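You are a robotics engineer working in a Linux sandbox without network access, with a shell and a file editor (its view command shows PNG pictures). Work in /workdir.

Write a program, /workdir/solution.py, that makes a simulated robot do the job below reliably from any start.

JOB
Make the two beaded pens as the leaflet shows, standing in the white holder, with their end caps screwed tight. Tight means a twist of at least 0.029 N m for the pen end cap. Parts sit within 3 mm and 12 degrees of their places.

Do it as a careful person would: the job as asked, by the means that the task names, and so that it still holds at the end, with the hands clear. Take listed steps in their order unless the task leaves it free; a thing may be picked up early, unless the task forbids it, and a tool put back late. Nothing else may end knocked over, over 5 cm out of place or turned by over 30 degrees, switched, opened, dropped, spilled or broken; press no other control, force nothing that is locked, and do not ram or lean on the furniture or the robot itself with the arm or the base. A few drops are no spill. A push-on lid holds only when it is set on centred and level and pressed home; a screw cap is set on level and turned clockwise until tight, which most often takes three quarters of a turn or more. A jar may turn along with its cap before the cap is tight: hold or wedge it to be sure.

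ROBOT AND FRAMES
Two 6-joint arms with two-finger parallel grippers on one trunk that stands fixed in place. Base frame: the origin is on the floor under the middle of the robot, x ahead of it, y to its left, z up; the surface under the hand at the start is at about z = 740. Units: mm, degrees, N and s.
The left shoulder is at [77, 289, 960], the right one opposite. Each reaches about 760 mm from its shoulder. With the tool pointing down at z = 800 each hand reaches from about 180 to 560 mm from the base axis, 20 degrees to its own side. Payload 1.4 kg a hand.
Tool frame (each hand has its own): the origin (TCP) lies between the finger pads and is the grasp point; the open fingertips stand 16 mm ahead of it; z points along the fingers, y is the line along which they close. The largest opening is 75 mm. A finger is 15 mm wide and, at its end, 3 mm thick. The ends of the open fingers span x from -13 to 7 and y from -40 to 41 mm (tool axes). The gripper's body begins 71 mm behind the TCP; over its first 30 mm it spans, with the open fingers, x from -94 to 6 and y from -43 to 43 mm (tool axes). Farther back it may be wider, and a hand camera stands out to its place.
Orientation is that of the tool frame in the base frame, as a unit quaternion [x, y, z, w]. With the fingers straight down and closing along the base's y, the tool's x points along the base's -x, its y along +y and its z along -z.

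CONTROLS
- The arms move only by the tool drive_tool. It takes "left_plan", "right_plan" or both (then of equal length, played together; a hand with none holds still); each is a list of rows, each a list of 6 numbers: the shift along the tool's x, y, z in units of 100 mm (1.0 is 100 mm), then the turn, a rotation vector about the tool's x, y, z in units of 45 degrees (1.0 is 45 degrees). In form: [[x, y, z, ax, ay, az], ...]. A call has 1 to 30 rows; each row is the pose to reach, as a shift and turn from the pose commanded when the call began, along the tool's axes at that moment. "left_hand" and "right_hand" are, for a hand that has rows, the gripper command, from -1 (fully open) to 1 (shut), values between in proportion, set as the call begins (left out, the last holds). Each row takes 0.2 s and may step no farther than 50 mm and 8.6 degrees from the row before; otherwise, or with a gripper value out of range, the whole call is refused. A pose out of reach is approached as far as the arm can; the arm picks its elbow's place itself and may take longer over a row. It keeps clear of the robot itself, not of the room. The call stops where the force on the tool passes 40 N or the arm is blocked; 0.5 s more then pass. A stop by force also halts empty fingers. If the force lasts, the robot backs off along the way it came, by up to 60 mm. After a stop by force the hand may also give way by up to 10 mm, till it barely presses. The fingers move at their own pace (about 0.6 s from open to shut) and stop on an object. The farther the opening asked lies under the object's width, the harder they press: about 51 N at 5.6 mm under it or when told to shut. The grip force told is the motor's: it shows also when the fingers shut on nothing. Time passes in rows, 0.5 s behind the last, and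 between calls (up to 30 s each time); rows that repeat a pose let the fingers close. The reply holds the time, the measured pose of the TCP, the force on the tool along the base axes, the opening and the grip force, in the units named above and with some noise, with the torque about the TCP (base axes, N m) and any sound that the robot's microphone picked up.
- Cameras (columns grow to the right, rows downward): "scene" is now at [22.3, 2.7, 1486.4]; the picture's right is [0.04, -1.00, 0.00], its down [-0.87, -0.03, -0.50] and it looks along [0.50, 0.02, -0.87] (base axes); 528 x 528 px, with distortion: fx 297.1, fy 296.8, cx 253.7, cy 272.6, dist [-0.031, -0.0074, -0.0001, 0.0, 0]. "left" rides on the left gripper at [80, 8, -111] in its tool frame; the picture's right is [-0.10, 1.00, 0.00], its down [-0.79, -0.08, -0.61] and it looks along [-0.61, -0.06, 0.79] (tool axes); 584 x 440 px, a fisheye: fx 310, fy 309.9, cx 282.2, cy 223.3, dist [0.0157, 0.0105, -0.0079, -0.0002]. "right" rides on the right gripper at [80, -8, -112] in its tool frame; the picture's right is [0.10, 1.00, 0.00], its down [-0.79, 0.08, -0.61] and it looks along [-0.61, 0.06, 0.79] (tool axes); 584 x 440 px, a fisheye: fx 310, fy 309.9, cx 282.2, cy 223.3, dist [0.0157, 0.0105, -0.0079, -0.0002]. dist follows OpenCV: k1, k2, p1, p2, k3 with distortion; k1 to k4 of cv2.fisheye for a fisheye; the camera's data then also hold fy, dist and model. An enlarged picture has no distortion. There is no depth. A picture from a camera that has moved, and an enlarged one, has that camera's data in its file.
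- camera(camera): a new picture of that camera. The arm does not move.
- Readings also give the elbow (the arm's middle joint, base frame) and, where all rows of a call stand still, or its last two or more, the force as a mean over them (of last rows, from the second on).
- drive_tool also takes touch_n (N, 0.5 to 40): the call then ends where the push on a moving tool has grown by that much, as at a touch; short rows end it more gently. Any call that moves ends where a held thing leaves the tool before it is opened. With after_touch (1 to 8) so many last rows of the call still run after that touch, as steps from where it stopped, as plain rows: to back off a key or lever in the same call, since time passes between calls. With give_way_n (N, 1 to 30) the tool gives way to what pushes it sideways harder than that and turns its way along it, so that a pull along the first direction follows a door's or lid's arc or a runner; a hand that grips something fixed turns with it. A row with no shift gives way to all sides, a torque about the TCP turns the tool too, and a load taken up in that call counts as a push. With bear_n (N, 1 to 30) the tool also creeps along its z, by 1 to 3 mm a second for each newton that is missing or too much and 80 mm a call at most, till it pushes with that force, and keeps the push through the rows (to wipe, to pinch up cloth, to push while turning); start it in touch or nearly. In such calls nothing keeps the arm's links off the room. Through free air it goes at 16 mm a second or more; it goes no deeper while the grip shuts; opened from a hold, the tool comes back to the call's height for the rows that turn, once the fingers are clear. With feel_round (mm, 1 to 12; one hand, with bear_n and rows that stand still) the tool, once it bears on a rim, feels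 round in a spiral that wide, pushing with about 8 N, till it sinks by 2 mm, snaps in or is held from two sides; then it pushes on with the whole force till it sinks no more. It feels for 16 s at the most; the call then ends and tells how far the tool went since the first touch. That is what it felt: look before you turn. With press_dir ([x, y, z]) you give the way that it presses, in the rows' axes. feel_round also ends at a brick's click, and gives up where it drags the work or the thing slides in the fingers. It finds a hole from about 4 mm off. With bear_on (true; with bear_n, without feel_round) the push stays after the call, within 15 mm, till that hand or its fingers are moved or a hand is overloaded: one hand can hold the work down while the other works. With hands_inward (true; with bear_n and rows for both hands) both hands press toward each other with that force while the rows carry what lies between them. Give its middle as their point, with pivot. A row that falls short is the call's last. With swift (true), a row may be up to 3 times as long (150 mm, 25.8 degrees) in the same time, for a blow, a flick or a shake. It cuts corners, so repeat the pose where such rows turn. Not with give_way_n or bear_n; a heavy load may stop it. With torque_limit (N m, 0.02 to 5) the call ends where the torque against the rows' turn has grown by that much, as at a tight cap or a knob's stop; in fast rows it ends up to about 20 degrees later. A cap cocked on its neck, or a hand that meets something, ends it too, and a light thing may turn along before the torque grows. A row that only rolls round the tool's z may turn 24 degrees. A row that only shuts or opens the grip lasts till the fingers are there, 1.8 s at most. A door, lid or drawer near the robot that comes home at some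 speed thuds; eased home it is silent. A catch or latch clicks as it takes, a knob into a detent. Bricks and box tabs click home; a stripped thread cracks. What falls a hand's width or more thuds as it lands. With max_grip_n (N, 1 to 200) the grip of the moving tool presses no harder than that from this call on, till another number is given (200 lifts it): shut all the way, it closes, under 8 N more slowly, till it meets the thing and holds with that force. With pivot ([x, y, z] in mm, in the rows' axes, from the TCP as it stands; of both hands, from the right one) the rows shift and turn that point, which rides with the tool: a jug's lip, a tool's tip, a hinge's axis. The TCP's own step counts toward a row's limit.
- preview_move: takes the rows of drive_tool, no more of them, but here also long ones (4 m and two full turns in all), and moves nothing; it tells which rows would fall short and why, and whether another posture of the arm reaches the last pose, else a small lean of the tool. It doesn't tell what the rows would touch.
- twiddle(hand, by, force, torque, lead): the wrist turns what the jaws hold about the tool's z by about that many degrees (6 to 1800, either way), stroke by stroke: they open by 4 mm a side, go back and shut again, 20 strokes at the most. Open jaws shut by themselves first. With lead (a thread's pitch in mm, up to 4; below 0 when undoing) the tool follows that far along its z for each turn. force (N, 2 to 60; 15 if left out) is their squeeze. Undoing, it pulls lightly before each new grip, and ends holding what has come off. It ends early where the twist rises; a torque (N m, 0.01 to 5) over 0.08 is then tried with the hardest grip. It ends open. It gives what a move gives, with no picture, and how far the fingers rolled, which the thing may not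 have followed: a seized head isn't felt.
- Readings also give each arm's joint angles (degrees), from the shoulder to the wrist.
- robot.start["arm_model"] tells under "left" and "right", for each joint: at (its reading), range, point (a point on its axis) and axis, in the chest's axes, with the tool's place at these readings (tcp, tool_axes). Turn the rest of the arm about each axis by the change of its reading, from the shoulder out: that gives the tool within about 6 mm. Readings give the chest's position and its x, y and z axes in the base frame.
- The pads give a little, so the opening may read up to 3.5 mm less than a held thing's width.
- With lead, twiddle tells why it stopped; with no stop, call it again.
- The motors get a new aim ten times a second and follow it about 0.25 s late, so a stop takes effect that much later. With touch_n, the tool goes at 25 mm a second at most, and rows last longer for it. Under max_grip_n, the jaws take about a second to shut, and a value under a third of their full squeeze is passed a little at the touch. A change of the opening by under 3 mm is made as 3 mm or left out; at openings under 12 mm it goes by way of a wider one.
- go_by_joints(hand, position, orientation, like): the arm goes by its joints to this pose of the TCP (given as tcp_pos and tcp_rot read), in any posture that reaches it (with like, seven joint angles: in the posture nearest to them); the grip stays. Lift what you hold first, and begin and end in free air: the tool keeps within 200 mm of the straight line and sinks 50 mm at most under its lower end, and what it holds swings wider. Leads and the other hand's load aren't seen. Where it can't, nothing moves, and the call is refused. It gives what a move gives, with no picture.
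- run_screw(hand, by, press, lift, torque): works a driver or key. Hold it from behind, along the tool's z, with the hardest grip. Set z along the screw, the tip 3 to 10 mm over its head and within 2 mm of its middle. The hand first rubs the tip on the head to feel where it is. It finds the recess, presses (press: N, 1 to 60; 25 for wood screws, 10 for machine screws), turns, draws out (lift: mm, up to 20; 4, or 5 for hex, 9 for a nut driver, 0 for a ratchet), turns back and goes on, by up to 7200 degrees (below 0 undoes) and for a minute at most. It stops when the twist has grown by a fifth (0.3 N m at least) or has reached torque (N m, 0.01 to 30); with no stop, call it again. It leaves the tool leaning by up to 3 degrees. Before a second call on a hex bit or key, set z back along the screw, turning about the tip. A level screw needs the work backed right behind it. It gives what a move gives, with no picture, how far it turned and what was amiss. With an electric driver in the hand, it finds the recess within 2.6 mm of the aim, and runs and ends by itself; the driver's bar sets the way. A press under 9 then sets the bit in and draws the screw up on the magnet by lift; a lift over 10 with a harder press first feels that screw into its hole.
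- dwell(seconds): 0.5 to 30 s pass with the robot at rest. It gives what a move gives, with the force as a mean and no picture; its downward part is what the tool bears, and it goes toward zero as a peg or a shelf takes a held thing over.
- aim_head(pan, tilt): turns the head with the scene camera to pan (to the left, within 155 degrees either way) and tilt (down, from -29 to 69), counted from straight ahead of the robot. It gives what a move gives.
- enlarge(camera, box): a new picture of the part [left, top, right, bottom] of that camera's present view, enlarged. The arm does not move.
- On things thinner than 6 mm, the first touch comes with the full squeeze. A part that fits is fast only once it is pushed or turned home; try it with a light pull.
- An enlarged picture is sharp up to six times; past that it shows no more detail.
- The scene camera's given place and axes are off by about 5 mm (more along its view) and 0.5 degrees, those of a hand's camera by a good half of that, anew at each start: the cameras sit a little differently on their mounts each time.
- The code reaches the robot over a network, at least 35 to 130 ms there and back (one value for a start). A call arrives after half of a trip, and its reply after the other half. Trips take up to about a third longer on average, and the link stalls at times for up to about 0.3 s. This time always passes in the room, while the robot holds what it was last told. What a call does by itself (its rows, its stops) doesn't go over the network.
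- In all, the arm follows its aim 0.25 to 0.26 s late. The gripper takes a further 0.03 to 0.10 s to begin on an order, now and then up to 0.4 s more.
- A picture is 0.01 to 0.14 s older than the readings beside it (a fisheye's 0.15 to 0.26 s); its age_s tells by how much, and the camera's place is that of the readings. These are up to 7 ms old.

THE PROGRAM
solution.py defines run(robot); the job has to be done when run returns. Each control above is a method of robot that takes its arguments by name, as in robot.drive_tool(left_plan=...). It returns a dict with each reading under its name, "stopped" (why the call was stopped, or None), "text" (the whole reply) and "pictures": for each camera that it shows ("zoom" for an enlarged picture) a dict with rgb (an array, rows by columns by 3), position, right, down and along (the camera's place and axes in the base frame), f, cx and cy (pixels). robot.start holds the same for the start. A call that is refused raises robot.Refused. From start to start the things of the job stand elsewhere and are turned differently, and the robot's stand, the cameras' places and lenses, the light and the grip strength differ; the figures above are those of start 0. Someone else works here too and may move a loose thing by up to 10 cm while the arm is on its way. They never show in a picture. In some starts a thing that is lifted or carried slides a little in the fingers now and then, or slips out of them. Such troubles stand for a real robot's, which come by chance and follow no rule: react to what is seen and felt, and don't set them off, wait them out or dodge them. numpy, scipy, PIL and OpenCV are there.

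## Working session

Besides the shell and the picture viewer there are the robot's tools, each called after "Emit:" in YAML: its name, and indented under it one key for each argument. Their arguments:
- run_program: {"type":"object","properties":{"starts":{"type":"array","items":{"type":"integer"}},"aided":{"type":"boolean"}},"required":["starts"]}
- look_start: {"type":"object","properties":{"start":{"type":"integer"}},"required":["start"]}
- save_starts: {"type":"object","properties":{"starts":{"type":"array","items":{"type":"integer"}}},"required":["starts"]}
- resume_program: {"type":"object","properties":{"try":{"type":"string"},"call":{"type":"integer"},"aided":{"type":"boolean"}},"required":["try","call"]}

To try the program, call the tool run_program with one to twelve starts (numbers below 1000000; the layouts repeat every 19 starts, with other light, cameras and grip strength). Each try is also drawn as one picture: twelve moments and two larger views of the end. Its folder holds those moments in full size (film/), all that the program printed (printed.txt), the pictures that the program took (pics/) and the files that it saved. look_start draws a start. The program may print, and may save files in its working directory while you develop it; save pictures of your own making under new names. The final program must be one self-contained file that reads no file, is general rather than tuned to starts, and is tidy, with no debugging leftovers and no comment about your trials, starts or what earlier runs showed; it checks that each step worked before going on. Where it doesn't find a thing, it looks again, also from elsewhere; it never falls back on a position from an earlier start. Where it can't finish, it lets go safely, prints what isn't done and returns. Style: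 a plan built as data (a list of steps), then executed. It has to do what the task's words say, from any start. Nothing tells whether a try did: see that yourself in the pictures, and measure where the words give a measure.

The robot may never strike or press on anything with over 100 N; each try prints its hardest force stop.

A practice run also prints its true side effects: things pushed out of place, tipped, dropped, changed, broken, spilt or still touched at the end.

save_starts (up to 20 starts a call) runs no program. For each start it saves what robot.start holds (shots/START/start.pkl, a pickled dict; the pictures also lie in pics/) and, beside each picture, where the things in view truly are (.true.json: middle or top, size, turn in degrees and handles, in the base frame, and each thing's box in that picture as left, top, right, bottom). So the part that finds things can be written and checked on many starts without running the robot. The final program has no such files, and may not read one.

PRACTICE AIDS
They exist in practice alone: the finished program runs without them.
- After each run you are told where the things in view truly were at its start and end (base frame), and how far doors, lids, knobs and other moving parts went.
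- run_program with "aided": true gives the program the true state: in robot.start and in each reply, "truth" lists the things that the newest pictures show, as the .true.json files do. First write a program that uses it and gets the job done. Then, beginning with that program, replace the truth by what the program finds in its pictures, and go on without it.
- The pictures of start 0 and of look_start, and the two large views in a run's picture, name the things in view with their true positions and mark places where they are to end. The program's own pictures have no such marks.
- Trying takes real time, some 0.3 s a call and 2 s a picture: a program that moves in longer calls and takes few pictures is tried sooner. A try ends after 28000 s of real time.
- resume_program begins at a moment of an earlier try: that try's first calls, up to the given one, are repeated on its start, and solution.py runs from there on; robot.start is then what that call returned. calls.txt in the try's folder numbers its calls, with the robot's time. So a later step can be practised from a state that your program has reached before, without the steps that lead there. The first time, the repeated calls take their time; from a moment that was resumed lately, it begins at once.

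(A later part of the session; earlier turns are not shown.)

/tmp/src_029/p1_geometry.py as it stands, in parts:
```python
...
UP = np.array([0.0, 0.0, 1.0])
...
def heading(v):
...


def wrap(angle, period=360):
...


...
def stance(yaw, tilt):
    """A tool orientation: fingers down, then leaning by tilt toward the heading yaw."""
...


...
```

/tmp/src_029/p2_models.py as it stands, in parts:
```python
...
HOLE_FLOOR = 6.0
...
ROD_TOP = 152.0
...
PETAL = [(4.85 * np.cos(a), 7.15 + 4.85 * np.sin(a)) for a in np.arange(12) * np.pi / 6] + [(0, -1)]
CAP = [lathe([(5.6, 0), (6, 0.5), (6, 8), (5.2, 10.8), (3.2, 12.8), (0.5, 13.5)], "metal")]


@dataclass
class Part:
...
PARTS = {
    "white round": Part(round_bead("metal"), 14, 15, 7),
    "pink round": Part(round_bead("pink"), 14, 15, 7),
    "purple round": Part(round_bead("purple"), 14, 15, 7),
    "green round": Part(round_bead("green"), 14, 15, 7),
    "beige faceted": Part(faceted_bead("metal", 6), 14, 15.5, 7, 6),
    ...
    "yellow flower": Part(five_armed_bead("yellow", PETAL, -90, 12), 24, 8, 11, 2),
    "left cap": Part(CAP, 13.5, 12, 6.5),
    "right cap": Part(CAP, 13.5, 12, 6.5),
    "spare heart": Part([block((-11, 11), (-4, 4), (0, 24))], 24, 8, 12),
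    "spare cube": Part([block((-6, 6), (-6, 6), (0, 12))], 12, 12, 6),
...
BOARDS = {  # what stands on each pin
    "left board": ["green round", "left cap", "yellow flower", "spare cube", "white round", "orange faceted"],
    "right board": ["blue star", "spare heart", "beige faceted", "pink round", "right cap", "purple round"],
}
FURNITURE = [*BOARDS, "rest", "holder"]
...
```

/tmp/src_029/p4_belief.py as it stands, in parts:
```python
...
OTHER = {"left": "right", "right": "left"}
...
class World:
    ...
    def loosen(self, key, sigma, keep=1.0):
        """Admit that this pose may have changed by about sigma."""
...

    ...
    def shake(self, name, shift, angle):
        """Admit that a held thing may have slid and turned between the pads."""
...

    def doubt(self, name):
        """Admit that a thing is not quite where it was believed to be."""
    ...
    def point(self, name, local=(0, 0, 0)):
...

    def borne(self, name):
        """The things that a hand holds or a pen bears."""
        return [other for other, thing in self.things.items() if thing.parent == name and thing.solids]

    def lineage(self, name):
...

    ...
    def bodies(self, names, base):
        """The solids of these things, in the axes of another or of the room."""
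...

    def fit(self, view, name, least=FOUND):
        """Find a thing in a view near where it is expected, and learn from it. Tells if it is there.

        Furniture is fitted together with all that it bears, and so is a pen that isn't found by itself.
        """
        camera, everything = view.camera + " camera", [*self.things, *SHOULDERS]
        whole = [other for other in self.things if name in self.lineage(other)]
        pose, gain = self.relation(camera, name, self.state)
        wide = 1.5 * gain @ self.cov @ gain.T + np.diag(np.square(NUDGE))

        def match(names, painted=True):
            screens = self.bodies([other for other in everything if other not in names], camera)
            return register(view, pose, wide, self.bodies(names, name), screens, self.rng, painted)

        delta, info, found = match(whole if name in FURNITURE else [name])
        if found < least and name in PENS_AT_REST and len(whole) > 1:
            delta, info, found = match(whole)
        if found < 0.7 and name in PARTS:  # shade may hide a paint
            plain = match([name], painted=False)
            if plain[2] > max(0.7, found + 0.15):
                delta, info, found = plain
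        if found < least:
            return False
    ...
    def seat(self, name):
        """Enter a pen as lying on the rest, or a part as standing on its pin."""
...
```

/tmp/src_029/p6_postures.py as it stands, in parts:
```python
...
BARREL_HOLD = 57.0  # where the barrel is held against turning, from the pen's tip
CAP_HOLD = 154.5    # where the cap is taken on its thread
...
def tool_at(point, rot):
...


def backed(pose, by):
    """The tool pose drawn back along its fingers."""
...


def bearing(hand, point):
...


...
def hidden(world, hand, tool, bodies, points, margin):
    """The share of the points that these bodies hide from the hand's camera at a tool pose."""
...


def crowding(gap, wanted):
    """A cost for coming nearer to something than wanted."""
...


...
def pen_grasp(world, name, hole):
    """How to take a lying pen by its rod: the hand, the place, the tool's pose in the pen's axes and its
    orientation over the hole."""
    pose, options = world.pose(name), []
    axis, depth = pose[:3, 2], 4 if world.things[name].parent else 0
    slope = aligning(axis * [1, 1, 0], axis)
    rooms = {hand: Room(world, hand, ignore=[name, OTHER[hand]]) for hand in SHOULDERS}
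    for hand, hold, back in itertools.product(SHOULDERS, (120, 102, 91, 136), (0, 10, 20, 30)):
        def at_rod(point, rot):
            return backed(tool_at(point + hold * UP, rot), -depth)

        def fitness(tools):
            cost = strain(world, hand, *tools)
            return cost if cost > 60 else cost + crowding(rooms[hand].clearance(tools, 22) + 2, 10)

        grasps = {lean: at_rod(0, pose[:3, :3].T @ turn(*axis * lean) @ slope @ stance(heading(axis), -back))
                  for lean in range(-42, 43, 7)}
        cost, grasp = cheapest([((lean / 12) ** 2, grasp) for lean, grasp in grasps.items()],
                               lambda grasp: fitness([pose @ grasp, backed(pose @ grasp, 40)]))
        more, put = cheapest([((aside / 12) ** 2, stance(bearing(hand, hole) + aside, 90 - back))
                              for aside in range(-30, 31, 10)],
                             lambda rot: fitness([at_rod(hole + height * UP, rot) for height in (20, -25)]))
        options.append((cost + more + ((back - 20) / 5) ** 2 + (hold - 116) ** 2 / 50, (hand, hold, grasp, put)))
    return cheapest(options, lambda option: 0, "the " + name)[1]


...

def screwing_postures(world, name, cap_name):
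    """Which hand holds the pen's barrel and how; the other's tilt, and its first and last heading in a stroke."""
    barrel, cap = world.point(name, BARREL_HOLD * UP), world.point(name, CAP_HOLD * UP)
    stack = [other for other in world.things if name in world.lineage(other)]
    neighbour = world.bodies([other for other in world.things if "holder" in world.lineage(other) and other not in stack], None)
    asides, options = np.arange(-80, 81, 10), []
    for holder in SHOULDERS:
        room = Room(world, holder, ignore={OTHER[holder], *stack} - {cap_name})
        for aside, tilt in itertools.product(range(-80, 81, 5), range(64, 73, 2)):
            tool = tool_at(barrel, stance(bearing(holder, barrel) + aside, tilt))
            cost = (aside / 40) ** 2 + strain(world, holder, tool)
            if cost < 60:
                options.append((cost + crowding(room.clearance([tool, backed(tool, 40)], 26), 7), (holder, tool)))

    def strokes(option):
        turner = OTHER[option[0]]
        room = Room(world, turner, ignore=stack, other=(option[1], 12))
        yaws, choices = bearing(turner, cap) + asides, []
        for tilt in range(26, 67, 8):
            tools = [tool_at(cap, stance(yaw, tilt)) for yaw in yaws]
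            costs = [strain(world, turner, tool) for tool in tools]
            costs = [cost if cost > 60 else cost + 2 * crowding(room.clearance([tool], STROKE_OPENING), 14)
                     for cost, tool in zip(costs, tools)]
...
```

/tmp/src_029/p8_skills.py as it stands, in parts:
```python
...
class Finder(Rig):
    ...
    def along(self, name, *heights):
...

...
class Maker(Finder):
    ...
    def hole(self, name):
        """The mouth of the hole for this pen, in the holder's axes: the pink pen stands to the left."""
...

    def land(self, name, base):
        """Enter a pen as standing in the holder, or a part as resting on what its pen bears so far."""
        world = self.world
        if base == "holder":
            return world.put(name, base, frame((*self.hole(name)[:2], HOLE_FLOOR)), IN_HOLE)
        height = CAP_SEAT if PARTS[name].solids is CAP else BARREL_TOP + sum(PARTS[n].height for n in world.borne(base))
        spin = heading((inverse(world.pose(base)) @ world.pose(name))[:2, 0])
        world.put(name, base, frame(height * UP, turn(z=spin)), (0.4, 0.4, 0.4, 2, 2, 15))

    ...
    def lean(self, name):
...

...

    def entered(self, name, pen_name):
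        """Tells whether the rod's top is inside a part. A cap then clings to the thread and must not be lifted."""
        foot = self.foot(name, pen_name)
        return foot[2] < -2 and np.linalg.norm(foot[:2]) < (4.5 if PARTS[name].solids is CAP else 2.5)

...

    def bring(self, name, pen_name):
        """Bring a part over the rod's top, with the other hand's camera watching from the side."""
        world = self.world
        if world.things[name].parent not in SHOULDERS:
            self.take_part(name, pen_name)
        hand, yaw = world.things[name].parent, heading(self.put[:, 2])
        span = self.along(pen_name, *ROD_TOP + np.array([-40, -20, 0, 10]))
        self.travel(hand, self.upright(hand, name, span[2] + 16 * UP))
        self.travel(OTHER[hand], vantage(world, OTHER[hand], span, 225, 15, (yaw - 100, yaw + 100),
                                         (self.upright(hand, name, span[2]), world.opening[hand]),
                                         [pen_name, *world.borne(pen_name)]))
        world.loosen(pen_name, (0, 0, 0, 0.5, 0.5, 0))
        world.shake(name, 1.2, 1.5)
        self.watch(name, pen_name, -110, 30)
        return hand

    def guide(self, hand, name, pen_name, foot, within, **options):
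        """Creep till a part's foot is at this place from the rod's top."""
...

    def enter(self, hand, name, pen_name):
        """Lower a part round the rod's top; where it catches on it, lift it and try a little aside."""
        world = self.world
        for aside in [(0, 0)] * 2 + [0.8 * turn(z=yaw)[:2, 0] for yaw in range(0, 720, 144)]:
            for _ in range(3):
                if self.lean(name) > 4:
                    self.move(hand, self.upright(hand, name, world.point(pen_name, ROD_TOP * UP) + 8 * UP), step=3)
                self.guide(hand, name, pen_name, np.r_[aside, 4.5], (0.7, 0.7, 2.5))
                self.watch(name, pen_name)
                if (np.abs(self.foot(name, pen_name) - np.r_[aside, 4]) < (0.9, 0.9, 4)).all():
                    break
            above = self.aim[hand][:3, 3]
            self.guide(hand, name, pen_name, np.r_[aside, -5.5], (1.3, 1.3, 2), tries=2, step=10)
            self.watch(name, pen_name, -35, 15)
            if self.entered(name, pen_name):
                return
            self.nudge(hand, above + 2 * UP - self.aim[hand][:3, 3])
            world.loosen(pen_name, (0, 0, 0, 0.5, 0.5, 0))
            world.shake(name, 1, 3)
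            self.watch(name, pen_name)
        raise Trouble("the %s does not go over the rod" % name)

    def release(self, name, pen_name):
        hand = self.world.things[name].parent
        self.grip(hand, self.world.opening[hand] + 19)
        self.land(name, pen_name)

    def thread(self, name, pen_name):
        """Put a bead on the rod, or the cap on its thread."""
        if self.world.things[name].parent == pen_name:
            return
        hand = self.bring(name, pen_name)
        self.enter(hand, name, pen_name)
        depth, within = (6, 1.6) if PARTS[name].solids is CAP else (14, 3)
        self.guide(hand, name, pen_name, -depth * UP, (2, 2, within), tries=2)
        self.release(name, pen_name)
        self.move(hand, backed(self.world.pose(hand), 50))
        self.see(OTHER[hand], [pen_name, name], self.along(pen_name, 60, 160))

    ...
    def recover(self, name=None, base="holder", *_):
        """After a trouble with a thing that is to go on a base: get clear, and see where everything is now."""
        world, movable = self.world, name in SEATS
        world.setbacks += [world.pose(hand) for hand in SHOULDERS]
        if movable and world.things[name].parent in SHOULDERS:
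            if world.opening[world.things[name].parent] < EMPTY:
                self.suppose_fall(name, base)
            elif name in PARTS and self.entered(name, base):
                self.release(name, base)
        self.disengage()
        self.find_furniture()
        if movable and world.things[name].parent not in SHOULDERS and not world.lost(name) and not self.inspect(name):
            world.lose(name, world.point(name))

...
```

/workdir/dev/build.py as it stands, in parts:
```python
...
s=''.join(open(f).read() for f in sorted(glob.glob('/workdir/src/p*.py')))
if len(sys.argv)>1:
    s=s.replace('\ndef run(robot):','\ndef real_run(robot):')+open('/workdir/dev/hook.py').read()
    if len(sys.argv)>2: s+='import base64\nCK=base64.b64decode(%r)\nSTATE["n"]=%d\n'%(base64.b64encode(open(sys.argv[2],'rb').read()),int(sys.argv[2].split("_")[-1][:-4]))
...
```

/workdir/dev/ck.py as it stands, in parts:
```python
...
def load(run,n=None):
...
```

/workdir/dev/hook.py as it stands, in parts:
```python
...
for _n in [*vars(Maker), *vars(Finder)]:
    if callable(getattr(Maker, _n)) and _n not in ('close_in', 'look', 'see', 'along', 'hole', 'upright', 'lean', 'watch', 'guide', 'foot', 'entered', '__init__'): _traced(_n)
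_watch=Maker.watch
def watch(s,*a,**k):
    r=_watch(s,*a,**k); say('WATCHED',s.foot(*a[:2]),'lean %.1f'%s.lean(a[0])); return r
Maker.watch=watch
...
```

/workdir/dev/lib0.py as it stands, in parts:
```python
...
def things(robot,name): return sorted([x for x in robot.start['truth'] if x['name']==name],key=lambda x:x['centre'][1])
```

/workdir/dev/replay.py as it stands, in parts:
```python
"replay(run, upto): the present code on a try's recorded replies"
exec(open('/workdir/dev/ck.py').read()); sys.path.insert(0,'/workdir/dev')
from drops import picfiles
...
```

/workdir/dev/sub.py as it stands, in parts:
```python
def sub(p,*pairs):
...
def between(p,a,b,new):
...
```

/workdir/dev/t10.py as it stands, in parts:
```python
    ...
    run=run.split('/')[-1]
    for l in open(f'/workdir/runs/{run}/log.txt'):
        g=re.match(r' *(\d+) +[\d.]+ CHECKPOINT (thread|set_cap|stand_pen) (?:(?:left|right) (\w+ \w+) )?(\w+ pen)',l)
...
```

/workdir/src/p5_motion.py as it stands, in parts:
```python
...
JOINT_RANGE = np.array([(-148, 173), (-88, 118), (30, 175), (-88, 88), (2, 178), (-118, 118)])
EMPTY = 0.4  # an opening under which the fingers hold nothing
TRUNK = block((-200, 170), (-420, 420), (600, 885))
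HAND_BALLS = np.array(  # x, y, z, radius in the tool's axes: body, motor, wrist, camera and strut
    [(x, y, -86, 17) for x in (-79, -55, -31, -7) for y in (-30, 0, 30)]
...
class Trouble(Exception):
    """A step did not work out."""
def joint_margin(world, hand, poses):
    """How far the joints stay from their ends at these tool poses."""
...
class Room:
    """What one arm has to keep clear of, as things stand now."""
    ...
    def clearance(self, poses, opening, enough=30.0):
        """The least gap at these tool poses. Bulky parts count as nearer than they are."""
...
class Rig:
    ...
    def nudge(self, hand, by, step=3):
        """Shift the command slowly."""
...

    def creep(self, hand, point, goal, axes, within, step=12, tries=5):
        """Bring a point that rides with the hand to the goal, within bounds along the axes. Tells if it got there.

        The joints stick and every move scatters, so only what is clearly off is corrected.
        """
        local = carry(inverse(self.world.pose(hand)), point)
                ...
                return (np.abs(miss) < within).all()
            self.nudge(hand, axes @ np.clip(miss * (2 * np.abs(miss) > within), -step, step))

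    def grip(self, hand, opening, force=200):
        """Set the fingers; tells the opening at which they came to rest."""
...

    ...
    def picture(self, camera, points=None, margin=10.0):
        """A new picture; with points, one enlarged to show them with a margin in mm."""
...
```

View /tmp/a.png

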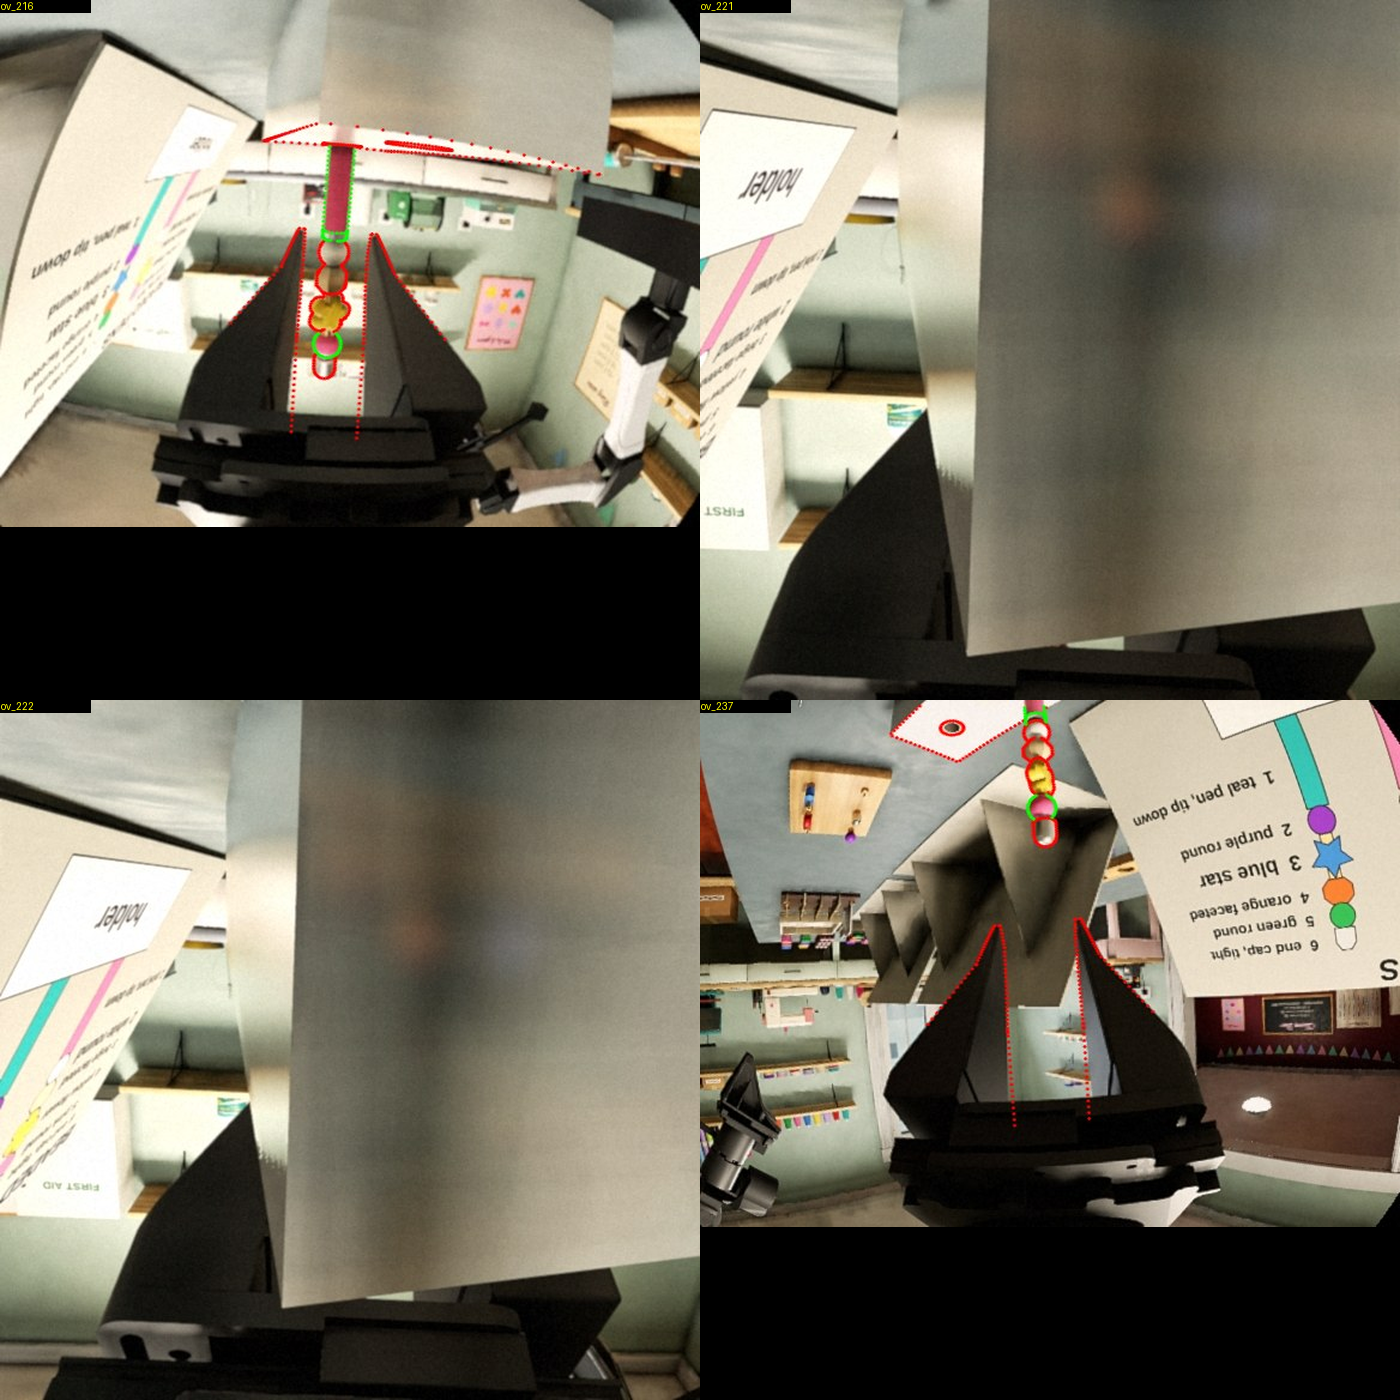

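View /tmp/m0.png

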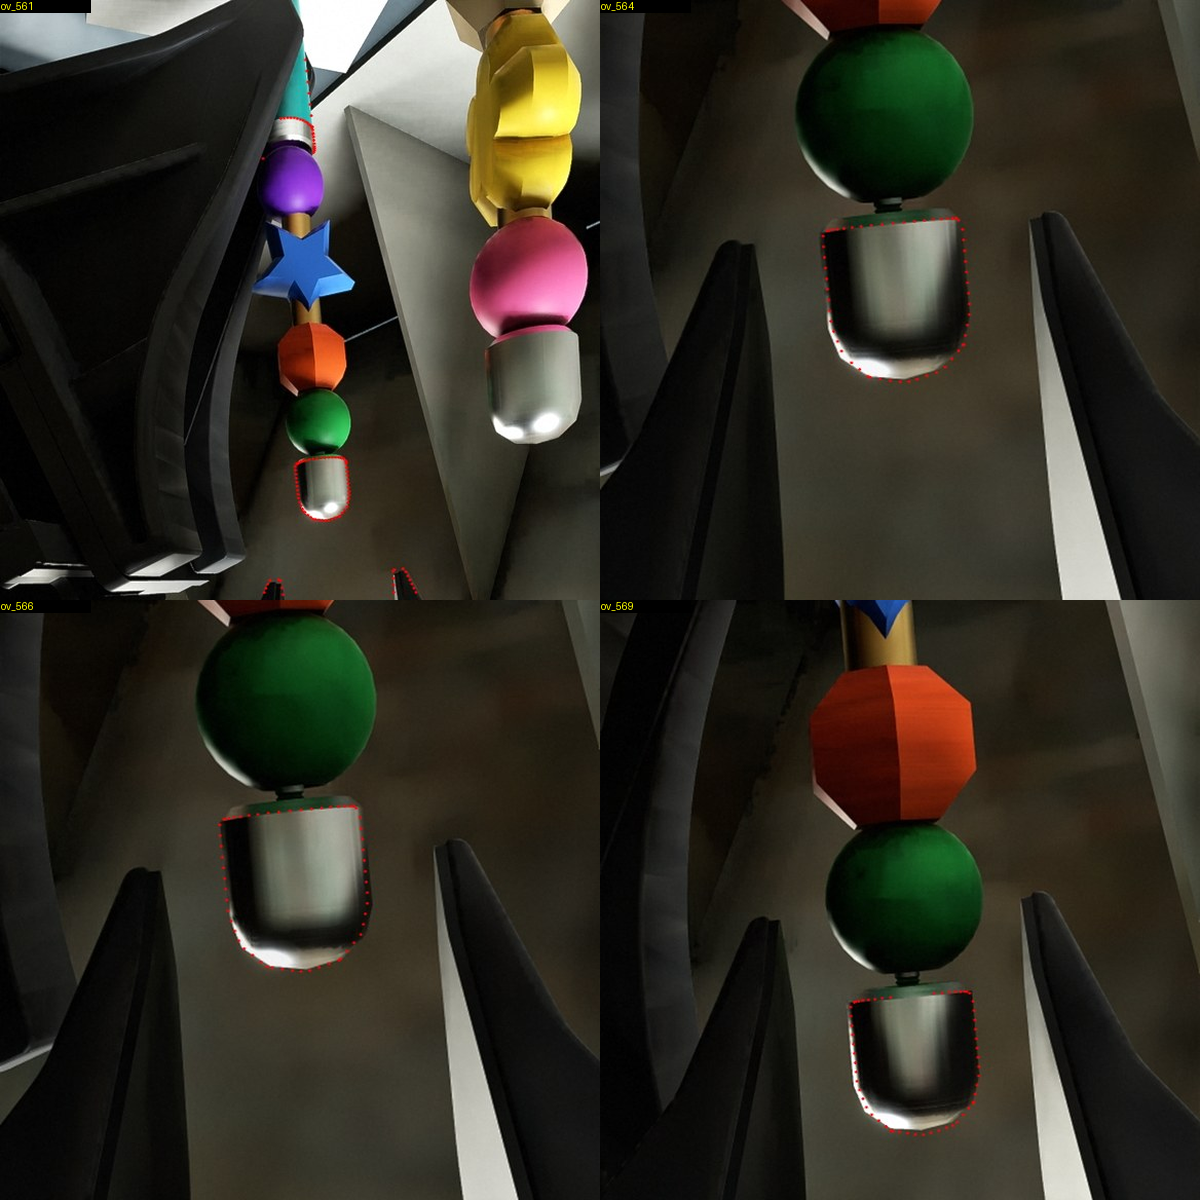

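```bash
cd /workdir && for a in "108 96 116" "109 66 82" "105 308 319" "105 500 513"; do set -- $a; echo "--- $1"; awk -v a=$2 -v b=$3 '$1>=a && $1<=b' runs/029_start$1/log.txt | grep -v "   fit " | cut -c1-170; done
```

```text
--- 108
 96  121.7 play left 2  at [516.5  58.1 915.1] err [ 0.67 -0.15  0.79] 0.2 F [-0.5, -0.7, -0.1] w 13.4 15.8  
 98  121.7       plain 0.00 against 0.00
 98  121.7 WATCHED [-0.36 -1.2   4.08] lean 0.9
 99  123.3 play left 2  at [517.   57.8 915.6] err [ 0.9  -0.74  0.49] 0.3 F [0.5, -0.8, 0.8] w 13.4 15.6  
101  123.3       plain 0.00 against 0.00
101  123.3 WATCHED [-0.02 -1.46  4.1 ] lean 1.2
102  124.8 play left 2  at [517.5  57.9 915.9] err [ 1.5  -1.5   0.39] 0.5 F [1.7, 0.2, 0.9] w 13.4 15.8  
103  125.9 play left 2  at [517.   58.1 915.9] err [ 1.86 -1.4   0.39] 0.3 F [0.6, -0.6, 1.5] w 13.4 15.6  
105  125.9       plain 0.00 against 0.00
105  125.9 WATCHED [ 0.27 -1.59  4.75] lean 1.6
106  128.1 play left 5  at [521.9  55.4 915.4] err [ 6.66 -5.19  9.99] 2.0 F [0.7, -0.2, 3.3] w 13.4 15.9  
107  129.7 play left 5  at [520.4  56.3 914.3] err [10.53 -7.83 18.36] 3.7 F [0.6, -1.0, 4.7] w 13.4 15.4  
107  129.7 TROUBLE the left arm is held up
107  129.7 == recover white round pink pen
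107  129.7 == disengage
108  130.9 play left 3  at [520.7  54.8 914.4] err [ 0.3 -1.7  0.1] 0.4 F [2.7, -2.6, 0.0] w 13.4 15.8  
109  131.9 play right 1  at [469.6  -9.5 953.5] err [0.5 0.5 0.8] 0.2 F [0.6, 0.3, 1.8] w 74.9 0.0  
110  133.9 play left 7  at [522.1  56.5 949.6] err [ 1.5 -0.7 -4.2] 0.4 F [-0.8, 0.2, 0.1] w 13.4 15.6  
110  133.9 == find_furniture
110  133.9 == park left
111  137.4 play left 14  at [ 356.9  342.4 1067.4] err [ 0.83 -0.45 -1.94] 0.6 F [0.3, 0.6, -0.3] w 13.4 15.5  
111  137.4 == park right
112  141.4 play right 17  at [ 357.4 -341.4 1069.9] err [1.47 1.03 0.51] 0.6 F [-0.1, 0.7, -0.7] w 74.9 0.1  
115  142.6 == find left board
116  142.6 == find right board
--- 109
 66   91.0 play left 12  at [520.5 125.4 931.9] err [1.89 1.62 1.54] 0.8 F [-0.7, 1.2, 0.4] w 13.7 9.8  
 67   95.7 play right 20  at [490.6  42.7 951.6] err [ 1.45 -1.04  1.79] 0.4 F [-0.4, -0.5, -0.1] w 75.0 0.0  
 69   95.7 WATCHED [ 4.32  1.68 20.66] lean 0.3
 69   95.7 == enter left white round pink pen
 70   98.1 play left 6  at [516.9 123.7 922. ] err [ 1.14  1.01 -0.02] 0.4 F [0.4, 0.0, -0.2] w 13.7 9.1  
 71   99.1 play left 2  at [517.5 123.7 921.6] err [0.91 1.46 2.11] 0.2 F [-0.7, 0.7, 0.1] w 13.7 8.1  
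 73   99.1 WATCHED [0.37 0.23 7.06] lean 0.4
 74  101.2 play left 5  at [521.4 121.5 917.5] err [ 4.61 -0.94  8.11] 1.2 F [0.1, -0.6, 2.8] w 13.7 9.3  
 75  102.8 play left 5  at [523.1 120.6 916.6] err [10.79 -3.43 15.63] 3.1 F [0.2, 0.4, 3.3] w 13.7 8.7  
 75  102.8 TROUBLE the left arm is held up
 75  102.8 == recover white round pink pen
 75  102.8 == disengage
 76  103.9 play left 2  at [523.4 120.8 917.2] err [0.3 0.2 0.6] 0.2 F [0.8, -0.4, -0.8] w 13.7 9.2  
 77  104.7 play right 1  at [492.5  42.5 952.5] err [ 1.8 -1.2  1.1] 0.3 F [-3.2, -1.0, -0.9] w 75.0 0.0  
 78  106.7 play left 7  at [523.7 120.8 950. ] err [ 0.6  0.3 -5.8] 0.5 F [-0.6, 0.6, -0.3] w 13.7 9.2  
 78  106.7 == find_furniture
 78  106.7 == park left
 79  109.7 play left 12  at [ 359.2  341.8 1067.9] err [ 2.27  0.22 -0.7 ] 0.3 F [0.3, -0.4, 0.0] w 13.7 9.2  
 79  109.7 == park right
 80  114.3 play right 20  at [ 358.3 -340.8 1068.1] err [ 1.44  0.89 -2.31] 0.5 F [0.5, -0.1, -1.3] w 75.0 0.0  
--- 105
308  356.0 play left 2  at [532.1  96.4 918. ] err [-0.43  2.41  0.3 ] 0.2 F [-1.2, 2.1, -0.1] w 10.8 17.1  
310  356.0       plain 0.00 against 0.00
310  356.0 WATCHED [3.26 5.42 6.35] lean 1.2
311  357.9 play left 4  at [532.3  94.8 917. ] err [1.33 4.93 1.15] 0.6 F [0.2, 0.9, -0.1] w 10.8 17.0  
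312  359.1 play left 3  at [531.8  93.2 916.1] err [2.72 5.69 0.15] 0.9 F [0.8, 1.6, 0.7] w 10.8 17.0  
313  360.2 play left 2  at [531.1  92.3 915.4] err [ 3.54  5.61 -0.45] 1.0 F [1.4, 0.7, 0.6] w 10.8 17.1  
314  361.2 play left 2  at [530.6  92.3 915.4] err [ 3.87  5.71 -0.45] 1.0 F [2.6, 0.6, 0.5] w 10.8 17.3  
316  361.2       plain 0.00 against 0.00
316  361.2 WATCHED [4.86 3.89 4.99] lean 2.3
317  363.3 play left 5  at [532.4  91.2 914.9] err [8.23 7.2  8.25] 2.0 F [1.2, 1.0, 1.6] w 10.8 17.8  
318  364.9 play left 5  at [533.   88.1 913.4] err [13.7   5.46 15.88] 3.4 F [2.5, 0.7, 2.9] w 10.8 17.2  
318  364.9 TROUBLE the left arm is held up
318  364.9 == recover left cap pink pen
318  364.9 == disengage
319  366.1 play left 3  at [534.6  90.9 914.6] err [1.9 3.  1.3] 0.5 F [3.2, -2.0, 1.6] w 10.8 17.3  
--- 105
504  665.7 play right 5  at [542.9  16.7 911.9] err [-1.24  0.55 -1.3 ] 0.5 F [-1.2, -0.5, -0.1] w 1.0 51.5  
507  667.6 play right 3  at [544.7  17.3 907.6] err [-2.57  1.25 -2.04] 0.5 F [-1.0, -0.5, 0.2] w 1.0 51.6  
510  670.0 play right 5  at [547.4  17.4 902.6] err [-1.34  1.35  1.86] 0.3 F [-1.7, -1.0, 0.8] w 1.0 52.5  
511  671.6 play right 5  at [546.6  16.6 901.5] err [0.66 2.17 9.76] 0.8 F [-3.0, -2.4, 6.2] w 1.0 52.3  
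512  673.2 play right 5  at [545.6  16.  901.2] err [ 2.75  3.17 18.56] 2.2 F [-3.7, -2.6, 4.8] w 1.2 51.9  
512  673.2 TROUBLE the right arm is held up
512  673.2 == recover teal pen
512  673.2 == disengage
513  674.0 play left 1  at [479.1  95.6 913. ] err [0.3 0.2 0.7] 0.2 F [0.1, 1.0, -1.1] w 24.2 0.0  
```

```bash
cd /workdir && cat > /tmp/e1.py <<'EOF'
exec(open('/workdir/dev/sub.py').read())
sub('p5_motion.py',
 ('''EMPTY = 0.4  # an opening under which the fingers hold nothing
''','''EMPTY = 0.4  # an opening under which the fingers hold nothing
LEAD = ((-9, -9, -12), (9, 9, 25))  # how far a fine command may lie from the tool, which bounds its push
'''),
 ('''            self.nudge(hand, axes @ np.clip(miss * (2 * np.abs(miss) > within), -step, step))
''','''            lead = self.aim[hand][:3, 3] - self.world.read_pose[hand][:3, 3]
            by = axes @ np.clip(miss * (2 * np.abs(miss) > within), -step, step)
            self.nudge(hand, np.clip(lead + by, *LEAD) - lead)
'''))
sub('p4_belief.py',
 ('''        Furniture is fitted together with all that it bears, and so is a pen that isn't found by itself.
''','''        The boards and the rest are fitted together with what they bear, and so is a pen that isn't found by itself.
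'''),
 ('match(whole if name in FURNITURE else [name])','match(whole if name in (*BOARDS, "rest") else [name])'),
 ('''        """The things that a hand holds or a pen bears."""
        return [other for other, thing in self.things.items() if thing.parent == name and thing.solids]
''','''        """The things that a hand holds or a pen bears, from the lowest up."""
        return sorted((other for other, thing in self.things.items() if thing.parent == name and thing.solids),
                      key=lambda other: self.things[other].seat[2, 3])
'''))
sub('p6_postures.py',
 ('pose[:3, 2], 4 if world','pose[:3, 2], 2 if world'),
 ('''            if cost < 60:
                options.append((cost + crowding(room.clearance([tool, backed(tool, 40)], 26), 7), (holder, tool)))
''','''            if cost < 60:
                cost += 20 * hidden(world, holder, tool, block_below, barrel + np.outer((-15, -5, 5), UP), 1)
                options.append((cost + crowding(room.clearance([tool, backed(tool, 40)], 26), 7), (holder, tool)))
'''),
 ('''    neighbour = world.bodies([other for other in world.things if "holder" in world.lineage(other) and other not in stack], None)
    asides, options = np.arange(-80, 81, 10), []
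''','''    others = [other for other in world.things if "holder" in world.lineage(other) and other not in stack]
    neighbour, block_below = world.bodies(others, None), world.bodies(["holder"], None)
    asides, options = np.arange(-80, 81, 10), []
'''))
between('p8_skills.py','    def entered(self','    def bring(self','''    def lift(self, pen_name):
        """How far a pen is raised from the floor of its hole."""
        return self.world.point(pen_name)[2] - self.world.point("holder", HOLE_FLOOR * UP)[2]

    def entered(self, name, pen_name):
        """Tells whether the rod's top is inside a part. A cap then clings to the thread and lifts the pen along."""
        foot = self.foot(name, pen_name)
        if name in CAPS:
            return (foot[2] < -2 or self.lift(pen_name) > 4) and np.linalg.norm(foot[:2]) < 4.5
        return foot[2] < -2 and np.linalg.norm(foot[:2]) < 2.5

    def watch(self, name, pen_name, low=-20, high=20):
        """Look with both hands' cameras at a held part and at the rod or, where that is hidden, its top bead.

        Tells whether the rod has entered the part.
        """
        world, hand = self.world, self.world.things[name].parent
        span, marks = self.along(pen_name, ROD_TOP + low, ROD_TOP + high), [pen_name] + world.borne(pen_name)[-1:]
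        for margin in (10, 25, 45):
            views = [self.picture(camera, span, margin) for camera in (OTHER[hand], hand)]
            if name in CAPS:
                world.loosen(pen_name, (0, 0, 3.5, 0, 0, 0))
                world.fit(views[0], marks[-1])
            seen = np.array([(any(world.fit(view, mark) for mark in marks), world.fit(view, name)) for view in views])
            if seen[0, 0] and seen[:, 1].any():
                return self.entered(name, pen_name)
            world.doubt(pen_name)
            world.doubt(name)
        raise Trouble("the %s is not to be seen at the rod" % name)

''')
sub('p8_skills.py',
 ('''                self.watch(name, pen_name)
                if (np.abs''','''                if self.watch(name, pen_name):
                    return
                if (np.abs'''),
 ('''            self.watch(name, pen_name, -35, 15)
            if self.entered(name, pen_name):
                return
''','''            if self.watch(name, pen_name, -35, 15):
                return
'''),
 ('''            world.shake(name, 1, 3)
            self.watch(name, pen_name)
''','''            world.shake(name, 1, 3)
            if self.watch(name, pen_name):
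                return
'''),
 ('''        self.grip(hand, self.world.opening[hand] + 19)
        self.land(name, pen_name)
''','''        self.grip(hand, self.world.opening[hand] + 19)
        if self.lift(pen_name) > 1.5:
            self.land(pen_name, "holder")
        self.land(name, pen_name)
'''),
 ('''        depth, within = (6, 1.6) if PARTS[name].solids is CAP else (14, 3)
        self.guide(hand, name, pen_name, -depth * UP, (2, 2, within), tries=2)
''','''        depth, within = (6, 1.6) if name in CAPS else (14, 3)
        self.guide(hand, name, pen_name, -(depth + self.lift(pen_name)) * UP, (2, 2, within), tries=3)
        if self.foot(name, pen_name)[2] > -depth / 3:
            raise Trouble("the %s does not slide down the rod" % name)
'''),
 ('elif name in PARTS and self.entered(name, base):','elif name in CAPS and self.entered(name, base):'),
 ('CAP_SEAT if PARTS[name].solids is CAP else','CAP_SEAT if name in CAPS else'))
sub('p2_models.py',
 ('''    "left cap": Part(CAP, 13.5, 12, 6.5),
    "right cap": Part(CAP, 13.5, 12, 6.5),
''','''    **dict.fromkeys(CAPS, Part(CAP, 13.5, 12, 6.5)),
'''),
 ('''(3.2, 12.8), (0.5, 13.5)], "metal")]
''','''(3.2, 12.8), (0.5, 13.5)], "metal")]
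CAPS = ("left cap", "right cap")
'''))
EOF
cat dev/sub.py; python3 /tmp/e1.py; grep -n "is CAP" src/*; cat dev/dry.sh; cat dev/fake_extra.py
```

```text
def sub(p,*pairs):
    p='/workdir/src/'+p if '/' not in p else p; s=open(p).read()
    for a,b in pairs:
        assert s.count(a)==1,(p,a,s.count(a)); s=s.replace(a,b)
    open(p,'w').write(s)
def between(p,a,b,new):
    p='/workdir/src/'+p; s=open(p).read(); i=s.index(a); j=s.index(b,i+1) if b else len(s); open(p,'w').write(s[:i]+new+s[j:])
cd /workdir; (python3 dev/fake.py 0 1 2 3 4 5 6 7 8 9 > /tmp/f1.txt 2>&1 & python3 dev/fake.py 10 11 12 13 14 15 16 17 18 > /tmp/f2.txt 2>&1; wait); cat /tmp/f1.txt /tmp/f2.txt | grep -v "all done" | sed 's/screwing the cap of the/screw/g'
def _ff(s):
    for n,p in from_truth(s.robot.start['truth']).items(): s.world.put(n,None,p,ON_TABLE)
    for h in SHOULDERS: s.park(h)
    p,so=backdrop(s.world); s.world.put('backdrop',None,p,np.zeros(6),so)
Maker.find_furniture=_ff
_dt=Fake.drive_tool
def dt(s,**k):
    r=_dt(s,**k); r['stopped']=None
    if 'torque_limit' in k:
        s.st=getattr(s,'st',0)+1
        if s.st%4!=1: r['stopped']='torque'; s.cmd={}
    return r
Fake.drive_tool=dt
checkpoint=lambda *a:None
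_pl=Rig.play
def pl(s,h,poses,**k):
    m=[jm(h,p) for p in poses]; i=int(np.argmin(m))
    if m[i]<0:
        st=[f.name for f in traceback.extract_stack() if f.name in vars(Maker) or f.name in vars(Rig)]
        a=joint_angles(h,poses[i]); print('   LIMIT',h,'%.0f'%m[i],'%d/%d'%(i,len(m)),st,None if a is None else a.round(0))
    return _pl(s,h,poses,**k)
Rig.play=pl
Rig.picture=lambda *a,**k:None
World.fit=lambda *a,**k:True
```

```bash
cd /workdir && cat > /tmp/e2.py <<'EOF'
exec(open('/workdir/dev/sub.py').read())
sub('p8_skills.py',
 ('''        """Look with both hands' cameras at a held part and at the rod or, where that is hidden, its top bead.

        Tells whether the rod has entered the part.
        """
''','''        """Look with both hands' cameras at a held part and at the rod or, where that is hidden, its top bead."""
'''),
 ('''                world.loosen(pen_name, (0, 0, 3.5, 0, 0, 0))
                world.fit(views[0], marks[-1])
''','''                world.fit(views[0], marks[-1])
'''),
 ('''                return self.entered(name, pen_name)
            world.doubt(pen_name)''','''                return
            world.doubt(pen_name)'''),
 ('''lift it and try a little aside."""
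        world = self.world
''','''lift it and try a little aside."""
        world = self.world

        def seen_on(low=-20, high=20):
            if name in CAPS:
                world.loosen(pen_name, (0, 0, 3.5, 0, 0, 0))
            self.watch(name, pen_name, low, high)
            return self.entered(name, pen_name)

'''),
 ('''                if self.watch(name, pen_name):
                    return
                if (np''','''                if seen_on():
                    return
                if (np'''),
 ('if self.watch(name, pen_name, -35, 15):','if seen_on(-35, 15):'),
 ('''            if self.watch(name, pen_name):
                return
''','''            if seen_on():
                return
'''))
sub('/workdir/dev/hook.py',("'foot', 'entered', '__init__'","'foot', 'lift', 'entered', '__init__'"),("'lean %.1f'%s.lean(a[0]))","'lean %.1f'%s.lean(a[0]),'lift %.1f'%s.lift(a[1]))"))
EOF
python3 /tmp/e2.py; python3 dev/build.py x8; time bash dev/dry.sh
```

```text
   LIMIT left -3 2/3 ['tighten', 'move', 'drive'] [ 28.  59.  27.  85.  58. -77.]
   LIMIT left -1 0/28 ['withdraw', 'park', 'travel', 'move', 'drive'] [ 28.  58.  29.  84.  58. -77.]
Both pens are made.
0 margin -3 calls 299 pics 100 sim 553 cpu 44  []
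Both pens are made.
1 margin 12 calls 266 pics 98 sim 530 cpu 36  [('screw pink pen', 23)]
Both pens are made.
2 margin 7 calls 300 pics 99 sim 551 cpu 57  []
Both pens are made.
3 margin 6 calls 296 pics 100 sim 564 cpu 39  []
Both pens are made.
4 margin 11 calls 287 pics 100 sim 551 cpu 37  [('screw teal pen', 28)]
Both pens are made.
5 margin 5 calls 294 pics 99 sim 547 cpu 42  [('screw teal pen', 50)]
Both pens are made.
6 margin 9 calls 270 pics 97 sim 541 cpu 36  [('screw teal pen', 44)]
   LIMIT left -2 0/2 ['tighten', 'move', 'drive'] [ 17.  65.  28.  64.  37. -57.]
Both pens are made.
7 margin -2 calls 283 pics 98 sim 543 cpu 41  [('screw teal pen', 69)]
Both pens are made.
8 margin 2 calls 276 pics 98 sim 545 cpu 38  []
Both pens are made.
9 margin 12 calls 276 pics 97 sim 548 cpu 37  [('the blue star', 26)]
Both pens are made.
10 margin 7 calls 288 pics 99 sim 554 cpu 38  [('screw teal pen', 32)]
Both pens are made.
11 margin 3 calls 285 pics 99 sim 544 cpu 39  []
Both pens are made.
12 margin 7 calls 277 pics 97 sim 537 cpu 37  []
Both pens are made.
13 margin 5 calls 296 pics 102 sim 565 cpu 37  [('the teal pen', 21), ('screw teal pen', 31)]
Both pens are made.
14 margin 4 calls 281 pics 99 sim 549 cpu 43  []
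Both pens are made.
15 margin 6 calls 275 pics 97 sim 561 cpu 43  []
Both pens are made.
16 margin 11 calls 276 pics 97 sim 553 cpu 37  []
Both pens are made.
17 margin 3 calls 281 pics 98 sim 529 cpu 41  [('screw teal pen', 30)]
Both pens are made.
18 margin 4 calls 277 pics 97 sim 535 cpu 43  [('screw pink pen', 25), ('screw teal pen', 23)]
real	6m47.467s
user	12m38.961s
sys	0m0.773s
```

```bash
cd /workdir && cat > /tmp/t1.py <<'EOF'
exec(open('/workdir/dev/ck.py').read())
import inspect,re
src=open('/workdir/src/p6_postures.py').read(); src=src[src.index('def screwing_postures'):]
exec(src.replace('def screwing_postures','def old').replace('20 * hidden(world, holder','0 * hidden(world, holder'))
for run in sys.argv[1:]:
    L=[l.split() for l in open(f'/workdir/runs/{run}/log.txt') if 'CHECKPOINT thread' in l and 'cap' in l]
    for l in L:
        m=load(run,int(l[0])); W=m.world; cap=l[4]+' cap'; pen_=l[6]+' pen'
        for f in (old,screwing_postures):
            h,rot,tilt,a,b=f(W,pen_,cap); barrel=W.point(pen_,BARREL_HOLD*UP); tool=tool_at(barrel,rot)
            hid=hidden(W,h,tool,W.bodies(['holder'],None),barrel+np.outer((-15,-5,5),UP),1)
            gap=Room(W,h,ignore=[OTHER[h],pen_,*W.borne(pen_)]).clearance([tool],26)
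            tools=[tool_at(W.point(pen_,CAP_HOLD*UP),stance(y,tilt)) for y in np.linspace(a,b,6)]
            g2=Room(W,OTHER[h],ignore=[pen_,*W.borne(pen_)],other=(tool,12)).clearance(tools,24)
            print(run,pen_,f.__name__[:3],h,'aside %.0f tilt %.0f'%(wrap(heading(rot[:,2])-bearing(h,barrel)),np.degrees(np.arccos(-rot[2,2]))),'hid %.1f gap %.1f jm %.0f'%(hid,gap,joint_margin(W,h,[tool,backed(tool,45)])),'| tilt',tilt,'stroke %.0f gap %.1f jm %.0f'%(a-b,g2,joint_margin(W,OTHER[h],tools)),flush=True)
EOF
(python3 /tmp/t1.py 029_start99 029_start100 029_start101 029_start102 029_start103 029_start104 > /tmp/a.txt & python3 /tmp/t1.py 029_start105 029_start108 029_start109 029_start110 029_start111 029_start113 > /tmp/b.txt; wait); cat /tmp/a.txt /tmp/b.txt | cut -c10-
```

```text
99 pink pen old right aside 55 tilt 70 hid 1.0 gap 8.2 jm 22 | tilt 42 stroke 70 gap 13.5 jm 28
99 pink pen scr right aside 30 tilt 70 hid 0.0 gap 8.2 jm 45 | tilt 42 stroke 60 gap 12.8 jm 13
99 teal pen old right aside 25 tilt 70 hid 0.0 gap 8.4 jm 39 | tilt 58 stroke 40 gap 12.8 jm 19
99 teal pen scr right aside 25 tilt 70 hid 0.0 gap 8.4 jm 39 | tilt 58 stroke 40 gap 12.8 jm 19
100 pink pen old right aside 30 tilt 70 hid 0.0 gap 7.5 jm 49 | tilt 34 stroke 80 gap 13.1 jm 23
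100 pink pen scr right aside 30 tilt 70 hid 0.0 gap 7.5 jm 49 | tilt 34 stroke 80 gap 13.1 jm 23
100 teal pen old right aside 10 tilt 68 hid 0.0 gap 6.9 jm 40 | tilt 42 stroke 40 gap 8.8 jm 15
100 teal pen scr right aside 10 tilt 68 hid 0.0 gap 6.9 jm 40 | tilt 42 stroke 40 gap 8.8 jm 15
101 pink pen old left aside -60 tilt 70 hid 0.0 gap 7.5 jm 18 | tilt 42 stroke 80 gap 14.1 jm 28
101 pink pen scr left aside -60 tilt 70 hid 0.0 gap 7.5 jm 18 | tilt 42 stroke 80 gap 14.1 jm 28
101 teal pen old right aside 25 tilt 70 hid 0.0 gap 5.0 jm 40 | tilt 42 stroke 30 gap 10.9 jm 14
101 teal pen scr right aside 25 tilt 70 hid 0.0 gap 5.0 jm 40 | tilt 42 stroke 30 gap 10.9 jm 14
102 pink pen old left aside -45 tilt 70 hid 0.0 gap 5.6 jm 30 | tilt 66 stroke 60 gap 14.4 jm 24
102 pink pen scr left aside -45 tilt 70 hid 0.0 gap 5.6 jm 30 | tilt 66 stroke 60 gap 14.4 jm 24
102 teal pen old right aside 50 tilt 68 hid 0.0 gap 5.7 jm 30 | tilt 58 stroke 60 gap 11.3 jm 32
102 teal pen scr right aside 50 tilt 68 hid 0.0 gap 5.7 jm 30 | tilt 58 stroke 60 gap 11.3 jm 32
103 pink pen old left aside -40 tilt 70 hid 0.0 gap 7.0 jm 38 | tilt 34 stroke 80 gap 14.1 jm 28
103 pink pen scr left aside -40 tilt 70 hid 0.0 gap 7.0 jm 38 | tilt 34 stroke 80 gap 14.1 jm 28
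103 teal pen old left aside -45 tilt 70 hid 0.0 gap 7.1 jm 27 | tilt 42 stroke 60 gap 12.1 jm 13
103 teal pen scr left aside -45 tilt 70 hid 0.0 gap 7.1 jm 27 | tilt 42 stroke 60 gap 12.1 jm 13
104 pink pen old right aside 25 tilt 70 hid 0.0 gap 7.5 jm 40 | tilt 42 stroke 80 gap 13.7 jm 19
104 pink pen scr right aside 25 tilt 70 hid 0.0 gap 7.5 jm 40 | tilt 42 stroke 80 gap 13.7 jm 19
104 teal pen old right aside 55 tilt 70 hid 0.0 gap 7.4 jm 24 | tilt 42 stroke 70 gap 12.4 jm 13
104 teal pen scr right aside 55 tilt 70 hid 0.0 gap 7.4 jm 24 | tilt 42 stroke 70 gap 12.4 jm 13
105 pink pen old right aside 45 tilt 70 hid 1.0 gap 8.1 jm 35 | tilt 50 stroke 70 gap 13.0 jm 38
105 pink pen scr right aside 30 tilt 70 hid 0.3 gap 8.1 jm 51 | tilt 42 stroke 60 gap 12.1 jm 14
105 teal pen old right aside 45 tilt 68 hid 0.0 gap 8.4 jm 36 | tilt 50 stroke 60 gap 11.4 jm 13
105 teal pen scr right aside 45 tilt 68 hid 0.0 gap 8.4 jm 36 | tilt 50 stroke 60 gap 11.4 jm 13
108 pink pen old right aside 45 tilt 70 hid 0.3 gap 7.2 jm 30 | tilt 42 stroke 70 gap 12.8 jm 29
108 pink pen scr right aside 45 tilt 70 hid 0.3 gap 7.2 jm 30 | tilt 42 stroke 70 gap 12.8 jm 29
108 teal pen old right aside 30 tilt 70 hid 0.0 gap 5.7 jm 46 | tilt 42 stroke 40 gap 11.0 jm 12
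108 teal pen scr right aside 30 tilt 70 hid 0.0 gap 5.7 jm 46 | tilt 42 stroke 40 gap 11.0 jm 12
109 pink pen old right aside 15 tilt 70 hid 1.0 gap 7.9 jm 48 | tilt 34 stroke 60 gap 12.2 jm 20
109 pink pen scr right aside 15 tilt 70 hid 1.0 gap 7.9 jm 48 | tilt 34 stroke 60 gap 12.2 jm 20
109 teal pen old right aside 30 tilt 70 hid 0.0 gap 7.7 jm 44 | tilt 42 stroke 70 gap 13.8 jm 30
109 teal pen scr right aside 30 tilt 70 hid 0.0 gap 7.7 jm 44 | tilt 42 stroke 70 gap 13.8 jm 30
110 pink pen old right aside 40 tilt 70 hid 0.3 gap 7.5 jm 36 | tilt 42 stroke 80 gap 13.9 jm 35
110 pink pen scr right aside 30 tilt 70 hid 0.0 gap 7.5 jm 47 | tilt 42 stroke 80 gap 14.0 jm 22
110 teal pen old right aside 45 tilt 70 hid 0.0 gap 8.0 jm 30 | tilt 42 stroke 80 gap 14.1 jm 25
110 teal pen scr right aside 45 tilt 70 hid 0.0 gap 8.0 jm 30 | tilt 42 stroke 80 gap 14.1 jm 25
111 pink pen old right aside 40 tilt 70 hid 1.0 gap 7.4 jm 36 | tilt 34 stroke 80 gap 13.5 jm 34
111 pink pen scr left aside -70 tilt 70 hid 0.0 gap 7.4 jm 13 | tilt 42 stroke 80 gap 13.8 jm 22
111 teal pen old right aside 40 tilt 70 hid 0.0 gap 7.5 jm 34 | tilt 42 stroke 80 gap 14.1 jm 18
111 teal pen scr right aside 40 tilt 70 hid 0.0 gap 7.5 jm 34 | tilt 42 stroke 80 gap 14.1 jm 18
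113 pink pen old right aside 35 tilt 70 hid 1.0 gap 7.6 jm 41 | tilt 42 stroke 70 gap 13.1 jm 18
113 pink pen scr right aside 35 tilt 70 hid 1.0 gap 7.6 jm 41 | tilt 42 stroke 70 gap 13.1 jm 18
113 teal pen old right aside 10 tilt 70 hid 0.0 gap 8.3 jm 38 | tilt 34 stroke 50 gap 11.5 jm 12
113 teal pen scr right aside 10 tilt 70 hid 0.0 gap 8.3 jm 38 | tilt 34 stroke 50 gap 11.5 jm 12
```

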